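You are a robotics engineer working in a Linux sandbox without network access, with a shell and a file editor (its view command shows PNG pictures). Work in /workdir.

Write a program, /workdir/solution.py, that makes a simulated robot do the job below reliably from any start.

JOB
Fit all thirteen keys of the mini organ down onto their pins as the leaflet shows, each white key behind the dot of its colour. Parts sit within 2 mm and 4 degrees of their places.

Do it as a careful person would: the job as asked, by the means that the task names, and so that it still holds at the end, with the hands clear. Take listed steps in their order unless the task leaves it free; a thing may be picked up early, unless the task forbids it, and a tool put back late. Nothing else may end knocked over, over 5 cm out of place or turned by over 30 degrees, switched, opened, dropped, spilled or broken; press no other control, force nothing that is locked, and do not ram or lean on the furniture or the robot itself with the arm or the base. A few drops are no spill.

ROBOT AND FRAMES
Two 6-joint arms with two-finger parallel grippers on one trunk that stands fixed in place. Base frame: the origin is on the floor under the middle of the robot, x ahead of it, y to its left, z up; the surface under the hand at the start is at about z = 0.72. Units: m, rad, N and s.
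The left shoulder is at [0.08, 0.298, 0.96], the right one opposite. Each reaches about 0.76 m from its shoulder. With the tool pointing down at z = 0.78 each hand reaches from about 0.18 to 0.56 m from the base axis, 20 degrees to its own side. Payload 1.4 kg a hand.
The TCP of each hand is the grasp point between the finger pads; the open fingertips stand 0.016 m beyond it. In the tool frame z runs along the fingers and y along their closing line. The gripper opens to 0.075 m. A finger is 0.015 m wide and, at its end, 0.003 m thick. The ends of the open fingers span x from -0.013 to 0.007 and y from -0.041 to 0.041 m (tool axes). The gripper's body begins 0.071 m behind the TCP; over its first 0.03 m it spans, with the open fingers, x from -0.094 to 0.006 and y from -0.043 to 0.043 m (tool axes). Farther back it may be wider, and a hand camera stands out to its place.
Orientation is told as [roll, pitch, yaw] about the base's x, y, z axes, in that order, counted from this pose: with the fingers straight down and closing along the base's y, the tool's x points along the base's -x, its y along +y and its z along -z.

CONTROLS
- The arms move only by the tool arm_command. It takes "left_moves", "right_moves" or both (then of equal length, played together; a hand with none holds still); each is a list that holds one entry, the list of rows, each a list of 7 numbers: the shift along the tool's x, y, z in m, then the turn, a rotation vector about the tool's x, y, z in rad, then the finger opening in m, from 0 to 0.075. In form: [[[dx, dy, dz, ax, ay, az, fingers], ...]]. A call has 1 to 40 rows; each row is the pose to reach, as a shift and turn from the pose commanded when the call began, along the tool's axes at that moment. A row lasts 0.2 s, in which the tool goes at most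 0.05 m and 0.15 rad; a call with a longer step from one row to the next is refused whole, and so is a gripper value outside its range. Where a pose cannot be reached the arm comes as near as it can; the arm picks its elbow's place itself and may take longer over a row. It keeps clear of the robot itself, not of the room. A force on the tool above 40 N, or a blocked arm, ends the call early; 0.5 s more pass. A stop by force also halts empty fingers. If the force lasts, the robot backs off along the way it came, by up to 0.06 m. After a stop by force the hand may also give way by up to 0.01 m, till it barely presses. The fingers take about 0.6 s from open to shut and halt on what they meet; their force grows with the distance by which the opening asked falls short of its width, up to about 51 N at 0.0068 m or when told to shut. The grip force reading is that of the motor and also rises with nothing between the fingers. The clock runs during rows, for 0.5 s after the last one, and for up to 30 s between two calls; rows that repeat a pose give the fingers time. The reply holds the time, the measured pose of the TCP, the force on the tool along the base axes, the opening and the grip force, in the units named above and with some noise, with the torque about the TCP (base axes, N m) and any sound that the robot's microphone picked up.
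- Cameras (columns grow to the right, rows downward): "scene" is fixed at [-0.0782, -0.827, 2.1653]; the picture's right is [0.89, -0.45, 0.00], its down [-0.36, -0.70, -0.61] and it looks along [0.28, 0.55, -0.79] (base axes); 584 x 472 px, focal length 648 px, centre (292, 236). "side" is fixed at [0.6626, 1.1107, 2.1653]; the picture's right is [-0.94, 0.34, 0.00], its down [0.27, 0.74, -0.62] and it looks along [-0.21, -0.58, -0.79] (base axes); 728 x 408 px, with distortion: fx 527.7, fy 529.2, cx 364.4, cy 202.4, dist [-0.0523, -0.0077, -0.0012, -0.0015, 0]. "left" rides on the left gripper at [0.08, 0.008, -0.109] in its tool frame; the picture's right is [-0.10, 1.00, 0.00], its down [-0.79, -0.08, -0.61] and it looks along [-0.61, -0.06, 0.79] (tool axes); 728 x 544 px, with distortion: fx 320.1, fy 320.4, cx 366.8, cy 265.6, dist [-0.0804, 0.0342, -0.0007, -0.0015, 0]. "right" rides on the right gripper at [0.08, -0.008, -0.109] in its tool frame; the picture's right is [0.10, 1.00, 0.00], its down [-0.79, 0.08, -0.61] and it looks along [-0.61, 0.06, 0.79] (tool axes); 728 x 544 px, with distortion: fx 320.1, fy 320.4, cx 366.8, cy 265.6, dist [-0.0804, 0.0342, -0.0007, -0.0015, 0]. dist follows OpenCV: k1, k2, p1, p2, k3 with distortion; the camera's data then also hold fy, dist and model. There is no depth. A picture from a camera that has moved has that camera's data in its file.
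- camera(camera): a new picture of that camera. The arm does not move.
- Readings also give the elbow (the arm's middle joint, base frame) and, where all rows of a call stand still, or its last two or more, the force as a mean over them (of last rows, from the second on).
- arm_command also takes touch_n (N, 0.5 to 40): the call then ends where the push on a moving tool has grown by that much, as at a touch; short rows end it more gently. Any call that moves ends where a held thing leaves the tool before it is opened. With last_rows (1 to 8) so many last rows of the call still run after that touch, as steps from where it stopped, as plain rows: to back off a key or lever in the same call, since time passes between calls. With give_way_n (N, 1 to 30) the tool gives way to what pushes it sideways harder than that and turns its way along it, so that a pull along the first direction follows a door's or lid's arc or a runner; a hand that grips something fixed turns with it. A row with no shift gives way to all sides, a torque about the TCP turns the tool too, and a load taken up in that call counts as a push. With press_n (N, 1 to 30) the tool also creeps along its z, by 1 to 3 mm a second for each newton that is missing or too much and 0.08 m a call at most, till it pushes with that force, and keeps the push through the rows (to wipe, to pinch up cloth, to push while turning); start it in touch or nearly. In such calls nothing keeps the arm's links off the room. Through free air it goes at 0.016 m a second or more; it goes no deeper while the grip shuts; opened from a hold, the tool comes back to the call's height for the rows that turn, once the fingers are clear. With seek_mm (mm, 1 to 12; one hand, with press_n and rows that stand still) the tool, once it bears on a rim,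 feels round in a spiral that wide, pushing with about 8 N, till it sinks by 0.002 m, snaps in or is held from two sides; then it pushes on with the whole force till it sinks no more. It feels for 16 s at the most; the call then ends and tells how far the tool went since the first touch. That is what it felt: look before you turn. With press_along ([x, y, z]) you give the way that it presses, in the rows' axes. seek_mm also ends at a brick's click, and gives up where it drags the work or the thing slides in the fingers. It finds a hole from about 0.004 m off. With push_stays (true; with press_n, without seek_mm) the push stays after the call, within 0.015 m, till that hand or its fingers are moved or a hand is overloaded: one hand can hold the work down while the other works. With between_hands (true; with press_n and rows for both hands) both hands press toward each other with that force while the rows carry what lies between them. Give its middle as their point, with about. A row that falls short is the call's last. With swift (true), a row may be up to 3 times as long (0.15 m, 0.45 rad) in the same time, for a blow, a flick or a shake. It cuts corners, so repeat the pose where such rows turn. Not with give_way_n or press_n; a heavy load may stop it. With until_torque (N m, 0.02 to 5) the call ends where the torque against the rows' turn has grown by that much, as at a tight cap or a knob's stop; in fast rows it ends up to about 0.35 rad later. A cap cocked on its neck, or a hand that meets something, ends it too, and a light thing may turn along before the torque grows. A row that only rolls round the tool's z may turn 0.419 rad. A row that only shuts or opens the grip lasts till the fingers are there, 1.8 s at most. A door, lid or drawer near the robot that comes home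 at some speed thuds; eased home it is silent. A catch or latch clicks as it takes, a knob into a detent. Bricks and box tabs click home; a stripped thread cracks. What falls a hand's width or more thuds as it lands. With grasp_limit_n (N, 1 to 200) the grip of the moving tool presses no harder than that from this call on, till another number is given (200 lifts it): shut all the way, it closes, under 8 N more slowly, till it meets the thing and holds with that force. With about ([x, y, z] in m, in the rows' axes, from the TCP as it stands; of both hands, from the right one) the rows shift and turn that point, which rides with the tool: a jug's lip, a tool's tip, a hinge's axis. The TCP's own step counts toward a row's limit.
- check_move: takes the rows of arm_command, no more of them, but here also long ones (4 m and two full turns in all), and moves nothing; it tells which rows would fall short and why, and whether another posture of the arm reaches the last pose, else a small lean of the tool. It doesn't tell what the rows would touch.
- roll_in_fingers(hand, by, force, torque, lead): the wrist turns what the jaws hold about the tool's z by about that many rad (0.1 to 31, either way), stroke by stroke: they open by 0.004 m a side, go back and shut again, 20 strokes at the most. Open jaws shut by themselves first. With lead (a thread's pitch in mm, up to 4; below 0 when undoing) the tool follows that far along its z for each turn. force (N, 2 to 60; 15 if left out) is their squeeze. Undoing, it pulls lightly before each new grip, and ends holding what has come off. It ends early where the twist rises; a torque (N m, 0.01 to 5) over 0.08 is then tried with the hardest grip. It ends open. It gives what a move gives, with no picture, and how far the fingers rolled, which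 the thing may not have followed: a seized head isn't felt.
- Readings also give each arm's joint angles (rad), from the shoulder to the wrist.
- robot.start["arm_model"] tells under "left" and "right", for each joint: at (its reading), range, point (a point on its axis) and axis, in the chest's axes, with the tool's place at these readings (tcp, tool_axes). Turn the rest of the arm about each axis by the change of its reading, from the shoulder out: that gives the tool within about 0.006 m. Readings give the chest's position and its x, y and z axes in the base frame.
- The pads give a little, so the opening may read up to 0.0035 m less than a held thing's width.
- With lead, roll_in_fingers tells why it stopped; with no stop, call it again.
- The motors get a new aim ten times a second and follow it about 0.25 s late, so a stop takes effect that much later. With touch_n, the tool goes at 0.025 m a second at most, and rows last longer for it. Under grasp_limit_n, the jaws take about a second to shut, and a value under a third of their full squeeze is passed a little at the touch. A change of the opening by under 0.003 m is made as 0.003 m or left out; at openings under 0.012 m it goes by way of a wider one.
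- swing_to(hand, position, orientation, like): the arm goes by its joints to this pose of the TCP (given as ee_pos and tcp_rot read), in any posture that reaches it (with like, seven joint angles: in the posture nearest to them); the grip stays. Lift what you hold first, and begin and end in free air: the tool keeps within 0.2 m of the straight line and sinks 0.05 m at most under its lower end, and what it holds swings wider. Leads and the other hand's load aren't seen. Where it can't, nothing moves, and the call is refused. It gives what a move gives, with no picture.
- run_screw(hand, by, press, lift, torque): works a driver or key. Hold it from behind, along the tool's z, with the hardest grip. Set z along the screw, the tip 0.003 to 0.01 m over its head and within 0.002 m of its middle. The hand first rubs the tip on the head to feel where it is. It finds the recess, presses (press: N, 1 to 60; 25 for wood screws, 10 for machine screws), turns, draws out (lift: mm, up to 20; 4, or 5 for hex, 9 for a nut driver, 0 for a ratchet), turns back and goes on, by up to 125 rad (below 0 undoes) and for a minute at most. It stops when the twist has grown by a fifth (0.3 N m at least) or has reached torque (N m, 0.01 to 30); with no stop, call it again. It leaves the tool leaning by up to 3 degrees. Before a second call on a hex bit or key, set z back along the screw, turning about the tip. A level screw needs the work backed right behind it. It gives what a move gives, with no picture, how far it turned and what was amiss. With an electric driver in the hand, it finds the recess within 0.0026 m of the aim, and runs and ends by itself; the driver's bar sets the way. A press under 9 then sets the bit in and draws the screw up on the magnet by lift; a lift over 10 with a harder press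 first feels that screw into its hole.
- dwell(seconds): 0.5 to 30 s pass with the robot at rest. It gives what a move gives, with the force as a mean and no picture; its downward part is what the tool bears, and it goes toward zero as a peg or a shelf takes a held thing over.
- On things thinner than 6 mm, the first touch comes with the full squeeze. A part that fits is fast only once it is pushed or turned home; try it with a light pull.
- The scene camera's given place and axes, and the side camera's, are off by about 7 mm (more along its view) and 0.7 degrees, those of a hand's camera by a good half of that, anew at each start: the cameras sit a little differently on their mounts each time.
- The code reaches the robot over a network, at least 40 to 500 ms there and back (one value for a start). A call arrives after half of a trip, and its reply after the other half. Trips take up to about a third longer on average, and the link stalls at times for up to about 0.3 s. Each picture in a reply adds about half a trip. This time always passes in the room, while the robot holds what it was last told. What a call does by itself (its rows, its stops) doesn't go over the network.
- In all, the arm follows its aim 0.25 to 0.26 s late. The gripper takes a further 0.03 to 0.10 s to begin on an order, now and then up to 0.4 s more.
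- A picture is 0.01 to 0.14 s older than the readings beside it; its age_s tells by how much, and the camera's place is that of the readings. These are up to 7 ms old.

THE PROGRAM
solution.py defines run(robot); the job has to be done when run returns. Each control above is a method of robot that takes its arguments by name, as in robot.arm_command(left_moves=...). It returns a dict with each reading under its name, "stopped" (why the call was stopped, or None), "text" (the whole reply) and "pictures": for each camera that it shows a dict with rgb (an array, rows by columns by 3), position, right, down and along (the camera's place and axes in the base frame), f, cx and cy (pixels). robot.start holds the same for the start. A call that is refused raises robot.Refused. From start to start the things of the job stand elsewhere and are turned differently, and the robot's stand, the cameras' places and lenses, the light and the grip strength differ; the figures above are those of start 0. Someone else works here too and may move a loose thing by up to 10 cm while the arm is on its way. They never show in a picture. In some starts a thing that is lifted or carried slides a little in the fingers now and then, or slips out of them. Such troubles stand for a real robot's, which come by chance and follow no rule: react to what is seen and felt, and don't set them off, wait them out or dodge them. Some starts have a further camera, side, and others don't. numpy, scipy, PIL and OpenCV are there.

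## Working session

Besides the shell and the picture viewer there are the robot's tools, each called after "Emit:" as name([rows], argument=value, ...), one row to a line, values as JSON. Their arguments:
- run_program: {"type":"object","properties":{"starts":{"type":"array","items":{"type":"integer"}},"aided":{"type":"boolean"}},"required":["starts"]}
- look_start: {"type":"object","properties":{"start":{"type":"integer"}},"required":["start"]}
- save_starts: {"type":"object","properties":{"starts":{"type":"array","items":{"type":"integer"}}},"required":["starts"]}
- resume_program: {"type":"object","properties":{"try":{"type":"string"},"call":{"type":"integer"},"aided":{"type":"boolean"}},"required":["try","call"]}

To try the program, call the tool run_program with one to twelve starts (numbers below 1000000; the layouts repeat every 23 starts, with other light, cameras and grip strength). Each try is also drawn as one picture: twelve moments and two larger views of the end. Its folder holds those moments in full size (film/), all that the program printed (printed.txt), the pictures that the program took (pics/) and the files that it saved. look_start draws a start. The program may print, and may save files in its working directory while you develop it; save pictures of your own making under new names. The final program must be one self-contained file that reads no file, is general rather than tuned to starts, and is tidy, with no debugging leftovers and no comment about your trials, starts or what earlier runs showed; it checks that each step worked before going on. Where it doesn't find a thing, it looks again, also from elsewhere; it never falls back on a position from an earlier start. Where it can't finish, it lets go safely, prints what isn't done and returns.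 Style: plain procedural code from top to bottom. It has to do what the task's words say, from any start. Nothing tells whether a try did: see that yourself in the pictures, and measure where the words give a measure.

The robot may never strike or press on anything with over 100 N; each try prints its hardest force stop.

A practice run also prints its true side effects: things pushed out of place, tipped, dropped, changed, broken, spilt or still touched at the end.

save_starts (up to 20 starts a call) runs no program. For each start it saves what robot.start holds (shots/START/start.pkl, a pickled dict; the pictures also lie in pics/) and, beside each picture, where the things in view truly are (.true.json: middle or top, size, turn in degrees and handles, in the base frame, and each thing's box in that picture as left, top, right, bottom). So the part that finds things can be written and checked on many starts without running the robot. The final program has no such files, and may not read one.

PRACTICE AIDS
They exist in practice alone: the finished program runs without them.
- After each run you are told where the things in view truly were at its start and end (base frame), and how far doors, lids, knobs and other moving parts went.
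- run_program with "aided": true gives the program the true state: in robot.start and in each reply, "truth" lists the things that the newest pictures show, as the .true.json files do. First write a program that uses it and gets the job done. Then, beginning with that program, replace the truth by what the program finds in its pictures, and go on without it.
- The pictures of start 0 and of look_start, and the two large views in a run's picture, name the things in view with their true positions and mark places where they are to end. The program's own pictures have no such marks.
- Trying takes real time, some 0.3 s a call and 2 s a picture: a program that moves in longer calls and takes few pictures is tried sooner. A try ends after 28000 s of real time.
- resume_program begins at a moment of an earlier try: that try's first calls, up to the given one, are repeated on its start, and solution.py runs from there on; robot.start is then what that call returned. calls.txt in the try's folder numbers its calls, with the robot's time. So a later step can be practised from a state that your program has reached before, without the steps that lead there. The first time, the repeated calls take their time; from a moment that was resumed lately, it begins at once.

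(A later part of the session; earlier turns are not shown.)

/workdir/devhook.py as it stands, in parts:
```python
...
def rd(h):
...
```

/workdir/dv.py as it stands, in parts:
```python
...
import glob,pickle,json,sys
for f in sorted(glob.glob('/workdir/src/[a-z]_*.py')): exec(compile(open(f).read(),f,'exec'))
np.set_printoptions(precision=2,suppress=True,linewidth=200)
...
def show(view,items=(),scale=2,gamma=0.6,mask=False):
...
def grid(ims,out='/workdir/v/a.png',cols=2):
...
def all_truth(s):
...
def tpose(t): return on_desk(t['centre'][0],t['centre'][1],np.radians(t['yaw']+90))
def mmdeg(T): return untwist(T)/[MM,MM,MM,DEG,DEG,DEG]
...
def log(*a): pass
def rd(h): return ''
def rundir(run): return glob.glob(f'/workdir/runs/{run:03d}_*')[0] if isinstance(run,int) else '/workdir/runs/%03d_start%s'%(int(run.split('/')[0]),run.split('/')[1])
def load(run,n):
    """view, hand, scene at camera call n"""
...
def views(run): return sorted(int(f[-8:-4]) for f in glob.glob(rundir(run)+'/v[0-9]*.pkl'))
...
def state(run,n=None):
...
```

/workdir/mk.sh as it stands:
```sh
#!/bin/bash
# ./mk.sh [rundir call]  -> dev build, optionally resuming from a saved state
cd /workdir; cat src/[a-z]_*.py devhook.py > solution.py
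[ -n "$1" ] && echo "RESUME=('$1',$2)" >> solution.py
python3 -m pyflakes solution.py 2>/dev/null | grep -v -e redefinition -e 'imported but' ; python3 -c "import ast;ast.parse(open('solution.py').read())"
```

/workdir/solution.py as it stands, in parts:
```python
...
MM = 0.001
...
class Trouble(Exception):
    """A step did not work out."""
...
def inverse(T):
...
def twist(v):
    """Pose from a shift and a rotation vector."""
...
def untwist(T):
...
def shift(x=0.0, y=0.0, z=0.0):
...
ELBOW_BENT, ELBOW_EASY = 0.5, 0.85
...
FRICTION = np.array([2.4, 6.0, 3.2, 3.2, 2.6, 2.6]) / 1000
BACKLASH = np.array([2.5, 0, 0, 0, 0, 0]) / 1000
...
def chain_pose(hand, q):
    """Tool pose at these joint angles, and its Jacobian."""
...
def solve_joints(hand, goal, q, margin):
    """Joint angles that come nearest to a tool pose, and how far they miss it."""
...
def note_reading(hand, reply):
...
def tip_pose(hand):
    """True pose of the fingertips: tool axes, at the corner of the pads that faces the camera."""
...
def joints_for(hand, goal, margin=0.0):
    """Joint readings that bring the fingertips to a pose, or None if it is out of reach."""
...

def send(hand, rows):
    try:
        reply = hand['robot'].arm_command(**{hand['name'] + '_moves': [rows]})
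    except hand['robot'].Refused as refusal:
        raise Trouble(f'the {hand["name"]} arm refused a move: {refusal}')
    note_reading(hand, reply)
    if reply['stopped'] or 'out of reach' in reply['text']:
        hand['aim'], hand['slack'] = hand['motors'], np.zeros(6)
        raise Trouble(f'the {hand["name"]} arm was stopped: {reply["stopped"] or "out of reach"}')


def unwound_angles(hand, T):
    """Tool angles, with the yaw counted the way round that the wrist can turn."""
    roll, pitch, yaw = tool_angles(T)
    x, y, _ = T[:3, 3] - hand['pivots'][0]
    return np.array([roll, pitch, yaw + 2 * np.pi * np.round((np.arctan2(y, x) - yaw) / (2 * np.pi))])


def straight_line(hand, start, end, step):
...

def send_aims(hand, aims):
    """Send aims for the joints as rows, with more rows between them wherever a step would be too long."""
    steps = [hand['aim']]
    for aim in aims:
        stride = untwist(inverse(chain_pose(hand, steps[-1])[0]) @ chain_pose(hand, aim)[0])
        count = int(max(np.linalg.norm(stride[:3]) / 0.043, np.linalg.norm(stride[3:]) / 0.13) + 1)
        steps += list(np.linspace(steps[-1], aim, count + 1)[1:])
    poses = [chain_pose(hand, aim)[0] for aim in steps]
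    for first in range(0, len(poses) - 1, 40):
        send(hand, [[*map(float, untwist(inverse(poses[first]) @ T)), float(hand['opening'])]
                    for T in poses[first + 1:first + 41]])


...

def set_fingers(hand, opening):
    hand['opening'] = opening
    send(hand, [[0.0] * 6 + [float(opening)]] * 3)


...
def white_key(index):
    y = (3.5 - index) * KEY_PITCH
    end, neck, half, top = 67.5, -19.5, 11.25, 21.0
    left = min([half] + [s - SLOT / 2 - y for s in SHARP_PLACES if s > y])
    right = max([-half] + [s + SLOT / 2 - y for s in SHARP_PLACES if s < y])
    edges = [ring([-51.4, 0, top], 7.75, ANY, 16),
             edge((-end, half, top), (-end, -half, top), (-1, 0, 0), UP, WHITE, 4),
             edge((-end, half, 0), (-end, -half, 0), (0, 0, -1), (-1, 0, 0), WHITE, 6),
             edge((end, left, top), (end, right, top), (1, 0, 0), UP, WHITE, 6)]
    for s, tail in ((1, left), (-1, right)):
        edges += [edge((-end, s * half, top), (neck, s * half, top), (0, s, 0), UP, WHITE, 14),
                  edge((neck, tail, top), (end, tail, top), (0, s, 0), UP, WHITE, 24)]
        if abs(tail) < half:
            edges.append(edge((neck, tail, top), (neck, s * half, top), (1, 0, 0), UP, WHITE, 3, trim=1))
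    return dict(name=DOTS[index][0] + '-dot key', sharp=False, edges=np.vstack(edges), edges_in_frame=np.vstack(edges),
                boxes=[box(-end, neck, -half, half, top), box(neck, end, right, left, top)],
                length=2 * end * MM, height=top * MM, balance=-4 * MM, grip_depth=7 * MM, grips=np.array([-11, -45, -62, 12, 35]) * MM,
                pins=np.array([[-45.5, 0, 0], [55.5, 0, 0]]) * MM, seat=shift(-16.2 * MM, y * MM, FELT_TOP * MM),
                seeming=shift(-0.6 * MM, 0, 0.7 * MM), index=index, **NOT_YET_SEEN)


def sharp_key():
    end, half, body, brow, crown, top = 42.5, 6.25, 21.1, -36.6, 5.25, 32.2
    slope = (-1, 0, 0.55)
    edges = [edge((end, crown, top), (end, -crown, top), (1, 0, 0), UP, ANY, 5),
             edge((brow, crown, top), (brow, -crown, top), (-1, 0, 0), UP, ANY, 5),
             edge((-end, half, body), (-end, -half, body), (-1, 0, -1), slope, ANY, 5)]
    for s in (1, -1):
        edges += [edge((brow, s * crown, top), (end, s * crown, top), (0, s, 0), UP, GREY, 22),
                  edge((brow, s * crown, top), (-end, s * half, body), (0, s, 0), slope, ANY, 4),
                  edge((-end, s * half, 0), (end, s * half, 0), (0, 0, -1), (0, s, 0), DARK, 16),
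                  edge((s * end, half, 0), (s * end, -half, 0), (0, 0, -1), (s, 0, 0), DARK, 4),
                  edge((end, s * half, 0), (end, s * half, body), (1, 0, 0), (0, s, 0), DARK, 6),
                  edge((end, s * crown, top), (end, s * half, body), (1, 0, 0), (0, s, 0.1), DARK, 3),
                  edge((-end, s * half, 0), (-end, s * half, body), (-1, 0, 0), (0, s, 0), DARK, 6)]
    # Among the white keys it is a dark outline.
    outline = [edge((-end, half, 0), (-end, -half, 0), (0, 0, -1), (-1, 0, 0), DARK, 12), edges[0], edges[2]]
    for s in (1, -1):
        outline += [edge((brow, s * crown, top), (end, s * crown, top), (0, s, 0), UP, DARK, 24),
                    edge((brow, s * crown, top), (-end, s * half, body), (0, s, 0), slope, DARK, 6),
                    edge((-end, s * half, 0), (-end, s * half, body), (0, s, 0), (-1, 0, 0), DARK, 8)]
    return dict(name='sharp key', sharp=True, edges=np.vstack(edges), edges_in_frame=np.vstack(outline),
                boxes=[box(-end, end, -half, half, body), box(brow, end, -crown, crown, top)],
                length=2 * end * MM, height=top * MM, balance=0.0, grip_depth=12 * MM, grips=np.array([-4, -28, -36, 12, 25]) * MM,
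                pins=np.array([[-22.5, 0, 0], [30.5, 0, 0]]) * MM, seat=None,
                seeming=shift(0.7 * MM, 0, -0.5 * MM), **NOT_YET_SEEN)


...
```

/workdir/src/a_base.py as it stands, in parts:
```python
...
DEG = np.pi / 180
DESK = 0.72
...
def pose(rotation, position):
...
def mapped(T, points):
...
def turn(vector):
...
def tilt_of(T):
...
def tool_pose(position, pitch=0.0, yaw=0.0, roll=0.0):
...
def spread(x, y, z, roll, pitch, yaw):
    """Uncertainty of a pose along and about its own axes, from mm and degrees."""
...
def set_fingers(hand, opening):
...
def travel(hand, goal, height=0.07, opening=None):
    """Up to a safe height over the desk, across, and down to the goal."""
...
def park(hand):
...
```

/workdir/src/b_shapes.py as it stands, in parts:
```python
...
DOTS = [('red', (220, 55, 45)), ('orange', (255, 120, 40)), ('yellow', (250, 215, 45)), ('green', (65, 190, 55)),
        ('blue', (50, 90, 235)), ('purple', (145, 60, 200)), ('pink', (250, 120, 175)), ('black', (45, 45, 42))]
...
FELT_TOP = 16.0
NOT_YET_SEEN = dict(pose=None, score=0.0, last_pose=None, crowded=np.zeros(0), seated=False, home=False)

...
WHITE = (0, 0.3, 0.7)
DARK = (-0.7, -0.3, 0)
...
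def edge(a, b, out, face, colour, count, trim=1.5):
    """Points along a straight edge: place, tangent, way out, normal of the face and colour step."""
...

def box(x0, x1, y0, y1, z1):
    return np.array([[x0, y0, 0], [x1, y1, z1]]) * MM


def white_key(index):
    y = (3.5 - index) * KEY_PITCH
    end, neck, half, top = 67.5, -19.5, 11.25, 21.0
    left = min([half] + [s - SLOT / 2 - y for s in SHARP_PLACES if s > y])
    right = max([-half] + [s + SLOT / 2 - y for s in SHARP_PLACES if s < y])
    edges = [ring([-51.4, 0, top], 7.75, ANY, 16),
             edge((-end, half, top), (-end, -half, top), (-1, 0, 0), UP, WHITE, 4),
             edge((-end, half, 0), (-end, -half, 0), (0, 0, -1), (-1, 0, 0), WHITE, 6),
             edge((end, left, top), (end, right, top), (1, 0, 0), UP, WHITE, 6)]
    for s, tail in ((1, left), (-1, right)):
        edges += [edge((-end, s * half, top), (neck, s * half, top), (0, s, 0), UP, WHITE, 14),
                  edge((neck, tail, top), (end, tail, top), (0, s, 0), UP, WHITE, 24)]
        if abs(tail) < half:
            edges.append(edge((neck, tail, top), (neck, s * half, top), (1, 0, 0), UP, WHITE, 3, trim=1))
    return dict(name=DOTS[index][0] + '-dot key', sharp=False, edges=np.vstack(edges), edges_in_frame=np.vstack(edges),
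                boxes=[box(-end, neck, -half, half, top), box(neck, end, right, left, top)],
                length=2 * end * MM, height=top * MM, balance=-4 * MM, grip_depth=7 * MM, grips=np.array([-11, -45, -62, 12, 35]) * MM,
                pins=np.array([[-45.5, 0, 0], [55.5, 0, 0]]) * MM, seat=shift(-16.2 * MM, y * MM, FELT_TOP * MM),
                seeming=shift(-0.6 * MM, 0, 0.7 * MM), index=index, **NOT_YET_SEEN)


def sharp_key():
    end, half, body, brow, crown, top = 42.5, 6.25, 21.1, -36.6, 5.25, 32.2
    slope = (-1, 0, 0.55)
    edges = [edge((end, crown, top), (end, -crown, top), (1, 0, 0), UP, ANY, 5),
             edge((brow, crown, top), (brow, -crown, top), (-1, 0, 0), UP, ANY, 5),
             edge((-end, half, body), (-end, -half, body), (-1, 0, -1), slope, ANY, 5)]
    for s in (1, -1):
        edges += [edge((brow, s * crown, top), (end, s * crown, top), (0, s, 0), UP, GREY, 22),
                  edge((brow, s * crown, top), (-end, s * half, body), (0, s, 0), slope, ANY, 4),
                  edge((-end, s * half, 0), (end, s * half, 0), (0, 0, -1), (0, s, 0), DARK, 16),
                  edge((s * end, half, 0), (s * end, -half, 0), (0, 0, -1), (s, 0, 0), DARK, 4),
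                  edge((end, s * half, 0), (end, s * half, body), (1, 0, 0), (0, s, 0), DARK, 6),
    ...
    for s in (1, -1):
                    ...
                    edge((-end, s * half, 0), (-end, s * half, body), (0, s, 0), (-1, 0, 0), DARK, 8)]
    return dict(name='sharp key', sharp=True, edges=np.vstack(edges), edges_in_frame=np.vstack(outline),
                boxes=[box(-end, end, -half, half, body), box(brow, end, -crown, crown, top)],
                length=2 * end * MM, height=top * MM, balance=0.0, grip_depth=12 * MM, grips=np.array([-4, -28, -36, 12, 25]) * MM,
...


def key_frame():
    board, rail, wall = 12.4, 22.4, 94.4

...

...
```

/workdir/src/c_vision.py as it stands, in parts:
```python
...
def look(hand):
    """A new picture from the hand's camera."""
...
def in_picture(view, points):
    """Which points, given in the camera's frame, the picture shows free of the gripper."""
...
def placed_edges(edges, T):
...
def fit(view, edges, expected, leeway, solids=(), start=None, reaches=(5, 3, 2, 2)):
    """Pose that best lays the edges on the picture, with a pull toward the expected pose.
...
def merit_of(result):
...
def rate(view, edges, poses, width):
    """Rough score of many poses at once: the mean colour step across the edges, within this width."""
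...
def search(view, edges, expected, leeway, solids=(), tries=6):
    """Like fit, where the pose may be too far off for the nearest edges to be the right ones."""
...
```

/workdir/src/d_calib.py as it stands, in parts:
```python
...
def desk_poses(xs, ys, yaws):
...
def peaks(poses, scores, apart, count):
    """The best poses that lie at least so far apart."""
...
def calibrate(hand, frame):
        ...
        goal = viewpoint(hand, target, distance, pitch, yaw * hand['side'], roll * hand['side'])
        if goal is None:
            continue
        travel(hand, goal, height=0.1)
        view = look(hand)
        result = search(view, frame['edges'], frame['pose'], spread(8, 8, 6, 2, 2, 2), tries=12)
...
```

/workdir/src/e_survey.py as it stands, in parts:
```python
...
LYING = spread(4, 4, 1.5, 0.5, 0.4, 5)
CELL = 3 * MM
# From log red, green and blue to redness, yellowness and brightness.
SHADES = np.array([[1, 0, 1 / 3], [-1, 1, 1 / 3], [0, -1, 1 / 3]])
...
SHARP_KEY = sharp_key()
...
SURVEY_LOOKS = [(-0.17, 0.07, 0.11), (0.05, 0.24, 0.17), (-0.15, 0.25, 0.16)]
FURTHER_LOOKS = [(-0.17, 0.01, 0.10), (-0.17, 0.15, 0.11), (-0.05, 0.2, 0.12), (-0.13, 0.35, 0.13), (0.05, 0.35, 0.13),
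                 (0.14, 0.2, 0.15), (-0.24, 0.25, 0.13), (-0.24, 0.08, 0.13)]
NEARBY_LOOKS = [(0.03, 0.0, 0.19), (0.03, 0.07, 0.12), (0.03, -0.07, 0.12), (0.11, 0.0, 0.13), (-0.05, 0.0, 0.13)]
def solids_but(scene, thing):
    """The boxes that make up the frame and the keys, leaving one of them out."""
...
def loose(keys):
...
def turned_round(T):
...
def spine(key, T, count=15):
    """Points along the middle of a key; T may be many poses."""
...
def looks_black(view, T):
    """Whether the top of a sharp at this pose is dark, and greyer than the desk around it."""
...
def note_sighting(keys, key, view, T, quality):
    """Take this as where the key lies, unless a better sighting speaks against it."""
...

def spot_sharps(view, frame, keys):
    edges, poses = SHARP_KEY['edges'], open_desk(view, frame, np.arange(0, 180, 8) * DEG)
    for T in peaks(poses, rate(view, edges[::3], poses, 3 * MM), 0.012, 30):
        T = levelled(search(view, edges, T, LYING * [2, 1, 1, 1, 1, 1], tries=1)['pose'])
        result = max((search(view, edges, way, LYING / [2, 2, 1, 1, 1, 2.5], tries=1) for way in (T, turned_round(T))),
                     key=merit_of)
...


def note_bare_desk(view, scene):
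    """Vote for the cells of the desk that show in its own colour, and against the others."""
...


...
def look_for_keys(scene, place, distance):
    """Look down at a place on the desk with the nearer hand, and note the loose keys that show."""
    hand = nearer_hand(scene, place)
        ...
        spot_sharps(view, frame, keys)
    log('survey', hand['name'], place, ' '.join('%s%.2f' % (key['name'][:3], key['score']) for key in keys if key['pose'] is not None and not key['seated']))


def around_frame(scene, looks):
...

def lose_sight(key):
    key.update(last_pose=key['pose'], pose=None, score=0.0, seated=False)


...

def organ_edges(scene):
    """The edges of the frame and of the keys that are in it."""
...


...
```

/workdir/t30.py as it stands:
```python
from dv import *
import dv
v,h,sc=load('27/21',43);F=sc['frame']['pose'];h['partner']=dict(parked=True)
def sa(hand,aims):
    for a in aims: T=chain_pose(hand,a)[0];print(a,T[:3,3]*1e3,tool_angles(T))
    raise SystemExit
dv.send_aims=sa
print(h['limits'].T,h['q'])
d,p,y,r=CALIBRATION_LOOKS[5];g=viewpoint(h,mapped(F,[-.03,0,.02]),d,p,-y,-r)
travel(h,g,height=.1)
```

```bash
cd /workdir && cat > ed.py <<'E'
def sub(f,a,b,n=1):
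    f='/workdir/'+f;s=open(f).read();assert a in s,(f,a);open(f,'w').write(s.replace(a,b) if n==0 else s.replace(a,b,n))
def between(f,a,b,new):
    f='/workdir/'+f;s=open(f).read();i=s.index(a);j=s.index(b,i) if b else len(s);open(f,'w').write(s[:i]+new+s[j:])
A,B,C,D,S,F,G,Z=['src/%s.py'%n for n in 'a_base b_shapes c_vision d_calib e_survey f_plan g_work z_run'.split()]
E
python3 - <<'E'
from ed import *
between(A,'def send(','def unwound','''def reset_aim(hand):
    hand['aim'], hand['slack'] = hand['motors'], np.zeros(6)


def send(hand, rows):
    """Play these rows; tells whether the arm fell short of any."""
    try:
        reply = hand['robot'].arm_command(**{hand['name'] + '_moves': [rows]})
    except hand['robot'].Refused as refusal:
        raise Trouble(f'the {hand["name"]} arm refused a move: {refusal}')
    note_reading(hand, reply)
    if reply['stopped']:
        reset_aim(hand)
        raise Trouble(reply['stopped'])
    return 'out of reach' in reply['text']


''')
between(A,'def send_aims','def set_fingers','''def joints_along(hand, start, end, step):
    """Joint angles along the straight line between two postures.

    Where the arm cannot follow it, the line bends toward the way that the joints would take, but never downward."""
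    line = straight_line(hand, chain_pose(hand, start)[0], chain_pose(hand, end)[0], step)
    postures = []
    for T, plain in zip(line, np.linspace(start, end, len(line) + 1)[1:]):
        detour = untwist(inverse(T) @ chain_pose(hand, plain)[0])
        for share in np.linspace(0, 1, 11):
            bent = T @ twist(share * detour)
            bent[2, 3] = max(bent[2, 3], T[2, 3])
            q, miss = solve_joints(hand, bent, plain, -0.02)
            if miss < 1 * MM and q[2] > min(ELBOW_BENT, plain[2]) - 0.05:
                break
        else:
            raise Trouble(f'the {hand["name"]} arm finds no way to its goal')
        postures.append(q)
    return postures


def send_aims(hand, aims):
    """Send aims for the joints as rows, with more rows between them wherever a step would be too long."""
    steps = [hand['aim']]
    for aim in aims:
        stride = untwist(inverse(chain_pose(hand, steps[-1])[0]) @ chain_pose(hand, aim)[0])
        count = int(max(np.linalg.norm(stride[:3]) / 0.043, np.linalg.norm(stride[3:]) / 0.13) + 1)
        steps += list(np.linspace(steps[-1], aim, count + 1)[1:])
    poses = [chain_pose(hand, aim)[0] for aim in steps]
    return any([send(hand, [[*map(float, untwist(inverse(poses[first]) @ T)), float(hand['opening'])]
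                            for T in poses[first + 1:first + 41]]) for first in range(0, len(poses) - 1, 40)])


def move(hand, *goals, step=0.035, opening=None, touching=False):
    """Take the fingertips through poses along straight lines, by so much a row.

    Each joint is aimed ahead by its friction and backlash. Unless the hand may be touching something,
    where it ends up corrects what its aim is taken to be."""
    path = [hand['q']]
    for goal in goals:
        q = joints_for(hand, goal)
        if q is None:
            raise Trouble(f'the {hand["name"]} arm cannot reach {np.round(goal[:3, 3], 3)}')
        path += joints_along(hand, path[-1], q, step)
    if opening is not None:
        hand['opening'] = opening
    slack, expected, aims = hand['slack'], hand['motors'], []
    for before, q in zip(path, path[1:]):
        slack = np.clip(slack + 2000 * (q - before), -1, 1)
        aims.append(q + slack * (FRICTION + BACKLASH))
        expected = np.clip(expected, aims[-1] - FRICTION, aims[-1] + FRICTION)
    fell_short = send_aims(hand, aims)
    surprise = hand['motors'] - expected
    log('      move', (tip_pose(hand)[:3, 3] - goals[-1][:3, 3]) * 1e3, 'inno', surprise * 1e3, 'slack', slack, 'T' if touching else '')
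    if fell_short and np.linalg.norm(tip_pose(hand)[:3, 3] - goals[-1][:3, 3]) > 6 * MM:
        reset_aim(hand)
        raise Trouble(f'the {hand["name"]} arm falls short of {np.round(goals[-1][:3, 3], 3)}')
    trust = 0 if touching else 0.4 if np.abs(surprise).max() < 0.03 else 1
    hand['aim'], hand['slack'] = aims[-1] + trust * surprise, slack


''')
sub(B,"shift(-0.6 * MM, 0, 0.7 * MM)","shift(-0.5 * MM, 0, 0.5 * MM)")
sub(B,"shift(0.7 * MM, 0, -0.5 * MM)","shift(0.4 * MM, 0, -0.2 * MM)")
sub('mk.sh','python3 -m pyflakes','[ -n "$3" ] && cat $3 >> solution.py\npython3 -m pyflakes')
E
python3 t30.py; cat > t33.py <<'E'
from dv import *
# survey result vs truth
for D in sorted(glob.glob('runs/027_*')):
    s=int(D.split('start')[1]);fs=sorted(glob.glob(D+'/state*.pkl'))
    if not fs: continue
    st=state('27/%d'%s,int(fs[0][-8:-4]));T=all_truth(s);fr=[t for t in T if t['name']=='key frame'][0];M=tpose(fr)@inverse(st['frame']['pose']);o=[]
    for k in st['keys']:
        if k['pose'] is None: o.append(k['name']+' missing');continue
        e=min((mmdeg(inverse(tpose(t))@M@k['pose']) for t in T if t['name']==k['name']),key=lambda e:np.linalg.norm(e[:2]))
        if np.linalg.norm(e[:2])>5 or abs(e[5])>4: o.append((k['name'],e.round(),round(k['score'],2)))
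    print(s,o)
E
python3 t33.py
```

```text
[[-2.58 -1.54  0.03 -1.54  0.03 -2.06]
 [ 3.02  2.06  3.05  1.54  3.11  2.06]] [0.84 1.11 0.59 1.1  1.8  1.39]
[0.86 1.16 0.52 1.14 1.82 1.35] [440.65 138.55 865.57] [ 0.28 -0.31 -0.58]
[0.87 1.19 0.46 1.18 1.85 1.31] [438.26 139.72 864.36] [ 0.25 -0.34 -0.53]
[0.88 1.19 0.45 1.17 1.87 1.27] [436.78 142.17 863.58] [ 0.24 -0.37 -0.48]
[0.89 1.19 0.46 1.16 1.9  1.23] [433.56 142.45 860.36] [ 0.22 -0.4  -0.44]
[0.91 1.17 0.49 1.14 1.92 1.19] [431.87 144.59 865.86] [ 0.22 -0.44 -0.4 ]
[0.92 1.2  0.45 1.16 1.95 1.15] [428.7  144.55 859.54] [ 0.18 -0.46 -0.34]
[0.93 1.18 0.47 1.14 1.97 1.12] [427.22 146.84 863.43] [ 0.16 -0.5  -0.3 ]
[0.94 1.2  0.47 1.13 2.   1.08] [424.97 147.96 857.53] [ 0.13 -0.52 -0.24]
[0.96 1.21 0.46 1.13 2.02 1.04] [422.68 148.99 856.32] [ 0.1  -0.55 -0.19]
[0.97 1.17 0.52 1.09 2.05 1.  ] [420.32 150.05 859.79] [ 0.07 -0.58 -0.14]
[0.98 1.14 0.6  1.03 2.07 0.96] [417.94 151.19 858.57] [ 0.05 -0.61 -0.09]
[1.   1.11 0.67 0.97 2.1  0.92] [415.56 152.34 857.35] [ 0.03 -0.64 -0.04]
13 [('red-dot key', array([-5.,  3.,  1., -0.,  0.,  0.]), np.float64(1.64))]
14 [('yellow-dot key', array([ 9., -0.,  1., -0.,  0., -0.]), np.float64(1.56)), ('purple-dot key', array([ 9.,  2.,  2., -0.,  0., -1.]), np.float64(1.6))]
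15 []
16 [('red-dot key', array([-5.,  0.,  1.,  0.,  0.,  0.]), np.float64(1.63))]
17 []
18 []
19 []
20 [('sharp key', array([  1.,  -1.,   0.,  -0.,   0., 179.]), np.float64(1.46))]
22 []
9 []
```

```bash
cd /workdir && ls runs/027_start22/state*.pkl | head -2; cat > x1.py <<'E'
def fit_all(scene):
    L,R=scene['hands']
    park(L);park(R)
    c=np.array([.36,0.0,.87])
    for apart in (0.028,):
        gl=tool_pose(c+[apart/2-.007,0,0],0,0,-45*DEG)@shift(z=-.004);gr=tool_pose(c-[apart/2+.007,0,0],0,0,45*DEG)@shift(z=-.004)
        log('NOTE',joints_for(L,gl),joints_for(R,gr))
        travel(L,gl,opening=.021)
        move(R,gr@shift(z=-.1),opening=.036)
        for d in (.06,.04,.025,.012,0):
            try: move(R,gr@shift(z=-d),step=.006)
            except Trouble as t: log('TROUBLE',t)
            log('NOTE',d,rd(R));look(R)
        look(L)
        set_fingers(R,.012);set_fingers(L,.045);look(R)
        move(L,gl@shift(z=-.08),step=.01);look(R)
E
n=$(ls runs/027_start22/state*.pkl | head -1 | sed 's/.*state0*//;s/.pkl//'); echo $n; ./mk.sh 027_start22 $n x1.py
```

```text
runs/027_start22/state0062.pkl
runs/027_start22/state0090.pkl
62
```

Emit:
resume_program(try="027_start22", call=62, aided=true)

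```text
start 22: the program ran to its end; ended at 139 s after 22 calls; force stops 0; side effects: none; picture: runs/028_start22/film.png
truly, at the start (base frame, m): red-dot key middle [0.322, 0.387, 0.73], turned -104.0 degrees; orange-dot key middle [0.51, -0.048, 0.73], turned -93.0 degrees; yellow-dot key middle [0.515, 0.264, 0.73], turned -95.0 degrees; green-dot key middle [0.34, -0.15, 0.73], turned -84.0 degrees; blue-dot key middle [0.342, -0.055, 0.73], turned -75.0 degrees; purple-dot key middle [0.486, 0.395, 0.73], turned -58.0 degrees; pink-dot key middle [0.52, -0.161, 0.73], turned -69.0 degrees; black-dot key middle [0.305, 0.269, 0.73], turned -90.0 degrees; sharp key middle [0.287, 0.208, 0.736], turned -70.0 degrees; sharp key middle [0.276, 0.134, 0.736], turned -84.0 degrees; sharp key middle [0.274, 0.097, 0.736], turned -88.0 degrees; sharp key middle [0.276, 0.052, 0.736], turned -99.0 degrees; sharp key middle [0.266, 0.006, 0.736], turned -96.0 degrees; key frame middle [0.472, 0.1, 0.736], turned -90.0 degrees; album tin middle [0.298, 0.505, 0.728], turned -6.0 degrees; badge box middle [0.413, 0.505, 0.728], turned 7.0 degrees
truly, at the end (base frame, m): red-dot key middle [0.322, 0.387, 0.73], turned -104.0 degrees; orange-dot key middle [0.51, -0.048, 0.73], turned -93.0 degrees; yellow-dot key middle [0.515, 0.264, 0.73], turned -95.0 degrees; green-dot key middle [0.34, -0.15, 0.73], turned -84.0 degrees; blue-dot key middle [0.342, -0.055, 0.73], turned -75.0 degrees; purple-dot key middle [0.486, 0.395, 0.73], turned -58.0 degrees; pink-dot key middle [0.52, -0.161, 0.73], turned -69.0 degrees; black-dot key middle [0.305, 0.269, 0.73], turned -90.0 degrees; sharp key middle [0.287, 0.208, 0.736], turned -70.0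 degrees; sharp key middle [0.276, 0.134, 0.736], turned -84.0 degrees; sharp key middle [0.274, 0.097, 0.736], turned -88.0 degrees; sharp key middle [0.276, 0.052, 0.736], turned -99.0 degrees; sharp key middle [0.266, 0.006, 0.736], turned -96.0 degrees; album tin middle [0.298, 0.505, 0.728], turned -6.0 degrees; badge box middle [0.413, 0.505, 0.728], turned 7.0 degrees; brown mailer right inner wall middle [0.373, 0.631, 0.721], turned to 0.0 degrees (shut 90.0, open 0.0)
truly, parts that move: brown mailer right inner wall turns from 90 (shut) to 0 (open) degrees: 0 at the start, 0 to 0 on the way, 0 at the end
Not fitted: red-dot key, orange-dot key, yellow-dot key, green-dot key, blue-dot key, purple-dot key, pink-dot key, black-dot key, sharp key, sharp key, sharp key, sharp key, sharp key.
```

```bash
cd /workdir && cut -c1-220 runs/028_start22/log.txt | grep -v ' move' | head -20; python3 - <<'E'
from dv import *
V=views(28);grid([cv2.resize(show(load(28,n)[0],scale=1,gamma=.7),None,fx=.6,fy=.6) for n in (V[0],V[2],V[4],V[5],V[6],V[7])],cols=3)
E
```

```text
[64] NOTE [0.44 0.51 1.79 0.42 0.89 0.57] [0.47 0.41 1.95 0.31 0.83 0.66]
[67] NOTE 0.06 F [-1.8, -1.0, -0.5] gap 36.0
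[69] NOTE 0.04 F [1.1, -0.5, 1.0] gap 36.0
[71] NOTE 0.025 F [0.8, -0.2, 1.7] gap 36.0
[73] NOTE 0.012 F [-0.3, -0.4, 0.1] gap 36.0
[75] NOTE 0 F [-0.1, 0.0, 1.6] gap 36.0
[84] END 0 seated 62s
```

View /workdir/v/a.png

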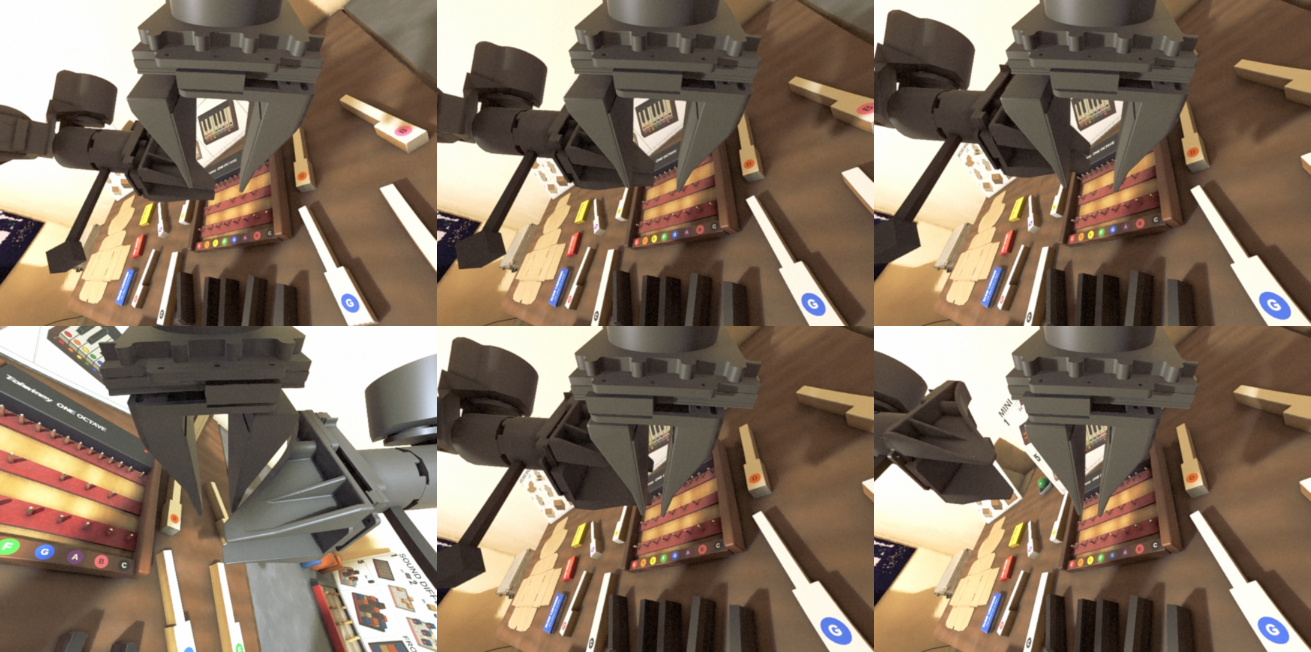

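```bash
cd /workdir && cp -r src src_c5a && python3 - <<'E'
from ed import *
# ---- shapes
sub(B,'''def box(x0,''','''def prism(near, far, colour):
    """The edges of every face of a solid between two outlines, which run anticlockwise as seen from the far one."""
    faces = [near[::-1], far] + [[near[i - 1], near[i], far[i], far[i - 1]] for i in range(len(near))]
    edges = []
    for face in map(np.array, faces):
        normal = np.cross(face, np.roll(face, -1, 0)).sum(0)
        for a, b in zip(face, np.roll(face, -1, 0)):
            length, area = np.linalg.norm(b - a), np.linalg.norm(normal)
            if length > 4 and area > 1:
                edges.append(edge(a, b, np.cross(b - a, normal) / length / area, normal / area, colour, int(length / 5) + 2))
    return np.vstack(edges)


def box(x0,''')
sub(B,"""    return dict(name=DOTS[index][0] + '-dot key', sharp=False, edges=np.vstack(edges), edges_in_frame=np.vstack(edges),
""","""    plan = [(-end, -half), (neck, -half), (neck, right), (end, right), (end, left), (neck, left), (neck, half), (-end, half)]
    solid = prism([(*corner, 0) for corner in plan], [(*corner, top) for corner in plan], WHITE)
    return dict(name=DOTS[index][0] + '-dot key', sharp=False, edges=np.vstack(edges), edges_in_frame=np.vstack(edges),
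                all_edges=np.vstack([edges[0], solid]),
""")
sub(B,"""    return dict(name='sharp key', sharp=True, edges=np.vstack(edges), edges_in_frame=np.vstack(outline),
""","""    side = np.array([(-end, half, 0), (end, half, 0), (end, crown, top), (brow, crown, top), (-end, half, body)])
    return dict(name='sharp key', sharp=True, edges=np.vstack(edges), edges_in_frame=np.vstack(outline),
                all_edges=prism(side, side * [1, -1, 1], DARK),
""")
sub(B,"crowded=np.zeros(0), seated=False, home=False)","lead=0.0, crowded=np.zeros(0), quarters=0, fallen=False,\n                    seated=False, home=False)")
sub(B,'''def key_frame():''','''def upright_shape(key):
    return sharp_key() if key['sharp'] else white_key(key['index'])


def rolled_over(key, quarters):
    """Where a key's own axes are, counted from under its middle, when it lies rolled over by quarter turns."""
    R = turn([quarters * np.pi / 2, 0, 0])
    corners = np.vstack(upright_shape(key)['boxes']) @ R.T
    return pose(R, [0, -(corners[:, 1].min() + corners[:, 1].max()) / 2, -corners[:, 2].min()])


def described(key, quarters):
    """The same key at the same place, described as a thing that has another of its faces on top."""
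    shape, T = upright_shape(key), rolled_over(key, quarters)
    parts = {name: shape[name] for name in ('edges', 'boxes', 'height', 'balance', 'grips', 'grip_depth')}
    if quarters:
        boxes = [np.sort(mapped(T, corners), axis=0) for corners in shape['boxes']]
        parts.update(edges=placed_edges(shape['all_edges'], T), boxes=boxes, height=np.max(boxes, axis=0)[1, 2],
                     balance=0.0, grips=np.array([10, 18, 26]) * MM, grip_depth=7 * MM)
    return {**key, **parts, 'quarters': quarters, 'pose': key['pose'] @ rolled_over(key, key['quarters']) @ inverse(T)}


def key_frame():''')

# ---- survey
sub(S,'''def spot_sharps(view, frame, keys):''','''def spot_sharps(view, frame, keys):
    """Note the sharps that show. Which way round each lies is settled by all its sightings together."""''')
between(S,"        result = max((search(view, edges, way","def note_bare_desk","""        ways = [search(view, edges, way, LYING / [2, 2, 1, 1, 1, 2.5], tries=1) for way in (T, turned_round(T))]
        best = max(ways, key=merit_of)
        if best['support'] > 0.5 and best['count'] > 45 and looks_black(view, best['pose']):
            lead = merit_of(ways[0]) - merit_of(ways[1])
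            lead += sum(key['lead'] * key['pose'][:3, 0] @ T[:3, 0] for key in sharps_at(keys, T))
            note_sighting(keys, SHARP_KEY, view, ways[int(lead < 0)]['pose'], best['support'])
            for key in sharps_at(keys, T):
                agrees = lead * key['pose'][:3, 0] @ T[:3, 0] >= 0
                key.update(pose=key['pose'] if agrees else turned_round(key['pose']), lead=abs(lead))


""")
sub(S,'def spot_sharps(','''def sharps_at(keys, T):
    return [key for key in loose(keys) if key['sharp'] and key['pose'] is not None
            and np.linalg.norm(key['pose'][:3, 3] - T[:3, 3]) < 12 * MM]


def spot_sharps(''')
sub(S,'''    """Look down at a place on the desk with the nearer hand, and note the loose keys that show."""''','''    """Look down at a place with the nearer hand, and note the keys that stand upright on the desk; gives the view."""''')
sub(S,"""    if goal is None:
        return
    travel(hand, goal, height=0.1, opening=0.0)
    view, frame""","""    if goal is None:
        return None
    travel(hand, goal, height=0.1, opening=0.0)
    view, frame""")
sub(S,"""and not key['seated']))
""","""and not key['seated']))
    return view
""")
between(S,'def lose_sight','def organ_edges','''def cell_index(scene, points):
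    index = ((points - scene['cells'][0, 0, :2]) / CELL).round().astype(int)
    return tuple(np.moveaxis(np.clip(index, 0, np.array(scene['votes'].shape) - 1), -1, 0))


def relief(scene, key):
    """How high the other things stand over each cell of the desk."""
    heights = np.zeros(scene['votes'].shape)
    for place, corners in solids_but(scene, key) + [(scene['frame']['pose'], box(-103, 103, -109, 109, 23))]:
        inside = mapped(inverse(place), scene['cells'])[..., :2]
        covered = np.all((inside > corners[0, :2] - CELL / 2) & (inside < corners[1, :2] + CELL / 2), axis=2)
        heights[covered] = np.maximum(heights[covered], place[2, 3] + corners[1, 2] - DESK)
    return heights


def resting_poses(scene, key, place):
    """Poses around a place in which the key would rest on the desk or across what stands there."""
    steps = np.arange(-0.1, 0.1, 4.5 * MM)
    poses = desk_poses(place[0] + steps, place[1] + steps, np.arange(0, 360, 9) * DEG)
    under = cv2.dilate(relief(scene, key), np.ones((3, 3)))[cell_index(scene, spine(key, poses, 12))]
    slopes = np.arange(-6, 7) * 0.07
    along = np.linspace(-0.5, 0.5, 12) * key['length']
    heights = np.array([(under - slope * along).max(1) for slope in slopes])
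    poses[:, 2, 3] += heights.min(0)
    poses[:, :3, :3] = poses[:, :3, :3] @ np.array([turn([0, -np.arctan(slope), 0]) for slope in slopes])[heights.argmin(0)]
    return poses


def is_possible(scene, key, T):
    """Whether the key, at this pose of its own axes, would be over the desk and outside all other things."""
    core = mapped(T, np.linspace([-0.47, 0, 0], [0.47, 0, 0], 15) * key['length'] + [0, 0, key['height'] / 2])
    inside = core[:, 2] < DESK
    for place, corners in solids_but(scene, key):
        local = mapped(inverse(place), core)
        inside |= np.all((local > corners[0] - 2 * MM) & (local < corners[1] + 2 * MM), axis=1)
    return inside.sum() < 2


def spot_fallen(scene, key, view):
    """Fits of the key in any attitude near where it was last, the best first."""
    poses, edges = resting_poses(scene, key, key['last_pose'][:2, 3]), key['all_edges']
    poses = poses[in_picture(view, mapped(inverse(view['pose']), poses[:, :3, 3]))]
    rolls = [rolled_over(key, quarters) for quarters in range(4)]
    shapes = [placed_edges(edges, roll) for roll in rolls]
    scores = np.max([rate(view, shape[shape[:, 11] > -0.5][::len(edges) // 80], poses, 3.5 * MM) for shape in shapes[:2]], axis=0)
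    fits = []
    for T in peaks(poses, scores, 0.012, 14):
        for roll, shape in zip(rolls, shapes):
            for way in (T, turned_round(T)):
                result = search(view, shape, way, TUMBLED, tries=2)
                fits.append({**result, 'pose': result['pose'] @ roll})
    return sorted([fit for fit in fits if is_possible(scene, key, fit['pose'])], key=merit_of, reverse=True)


def note_fallen(scene, key, view):
    """Take the key to lie askew or on another face, if the picture shows it so."""
    fits = spot_fallen(scene, key, view)
    log('NOTE fallen', [('%.2f' % fit['support'], fit['count']) for fit in fits[:3]])
    if fits and fits[0]['support'] > 0.5 and fits[0]['count'] > 60:
        key.update(pose=fits[0]['pose'], fallen=True)
        key.update(min((described(key, quarters) for quarters in range(4)),
                       key=lambda way: tilt_of(way['pose']) + 0.3 * (way['quarters'] > 0)))
        log('NOTE lies', key['quarters'], mmdeg(key['pose']))


def lose_sight(key):
    key.update(described(key, 0), last_pose=key['pose'], pose=None, score=0.0, lead=0.0, fallen=False, seated=False)


def find_key(scene, key):
    """Look until the key shows: first around where it was last, then all over the desk."""
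    for other in scene['keys']:
        other['score'] *= 0.9
    for x, y, distance in NEARBY_LOOKS if key['last_pose'] is not None else ():
        view = look_for_keys(scene, key['last_pose'][:2, 3] + [x, y], distance)
        if view is not None and key['pose'] is None:
            note_fallen(scene, key, view)
        if key['pose'] is not None:
            return
    for place, distance in around_frame(scene, SURVEY_LOOKS + FURTHER_LOOKS):
        look_for_keys(scene, place, distance)
        if key['pose'] is not None:
            return
    raise Trouble(f'the {key["name"]} is nowhere to be seen')


''')
sub(S,"CELL = 3 * MM\n","TUMBLED = spread(5, 4, 6, 14, 5, 5)\nCELL = 3 * MM\n")
E
sed -i 's/^def rundir/def ref(run,n):\n    fs=[f for f in sorted(glob.glob(rundir(run)+"\/state*.pkl")) if int(f[-8:-4])<=n];st=pickle.load(open(fs[-1],"rb"));v,h,sc=load(run,n);sc.update(cells=st["cells"],votes=st["votes"]);return v,h,sc\ndef rundir/' dv.py
cat > t34.py <<'E'
from dv import *
import time
ims=[]
for n in (105,108,110):
    v,h,sc=ref('27/18',n);k=sc['keys'][1];t=time.time();f=spot_fallen(sc,k,v)
    print(time.time()-t)
    for r in f[:4]: print(round(r['support'],2),r['count'],mapped(r['pose'],[0,0,.0105])*1e3,Rotation.from_matrix(r['pose'][:3,:3]).as_euler('xyz',degrees=True))
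    ims.append(show(v,[(k['all_edges'],f[0]['pose'])],scale=1)[200:])
grid(ims)
E
python3 t34.py
```

```text
4.634793281555176
0.67 121 [422.46 -14.92 761.75] [134.41  -5.14  -6.89]
0.58 91 [411.51  57.1  772.3 ] [67.34 -0.31 92.14]
0.51 89 [411.12  58.39 772.8 ] [-112.75   -0.52   91.98]
0.67 56 [410.04  58.14 777.63] [59.35 -0.44 92.5 ]
4.487460136413574
0.77 131 [423.3  -14.15 762.03] [-49.22  -4.54  -6.77]
0.75 128 [423.36 -14.44 761.57] [-49.25  -4.98  -6.49]
0.47 82 [424.04  -9.7  757.57] [-14.08  -5.29  -6.17]
0.45 71 [424.34 -10.37 756.79] [165.2   -5.77  -5.86]
4.709087133407593
0.6 96 [426.91 -15.74 760.78] [-42.98  -6.79  -6.53]
0.52 83 [425.72 -15.81 765.57] [-57.36  -3.52  -6.15]
0.55 59 [420.42  39.91 770.68] [-121.01    4.92   89.96]
0.61 51 [419.67  38.52 770.96] [63.38  4.1  90.16]
```

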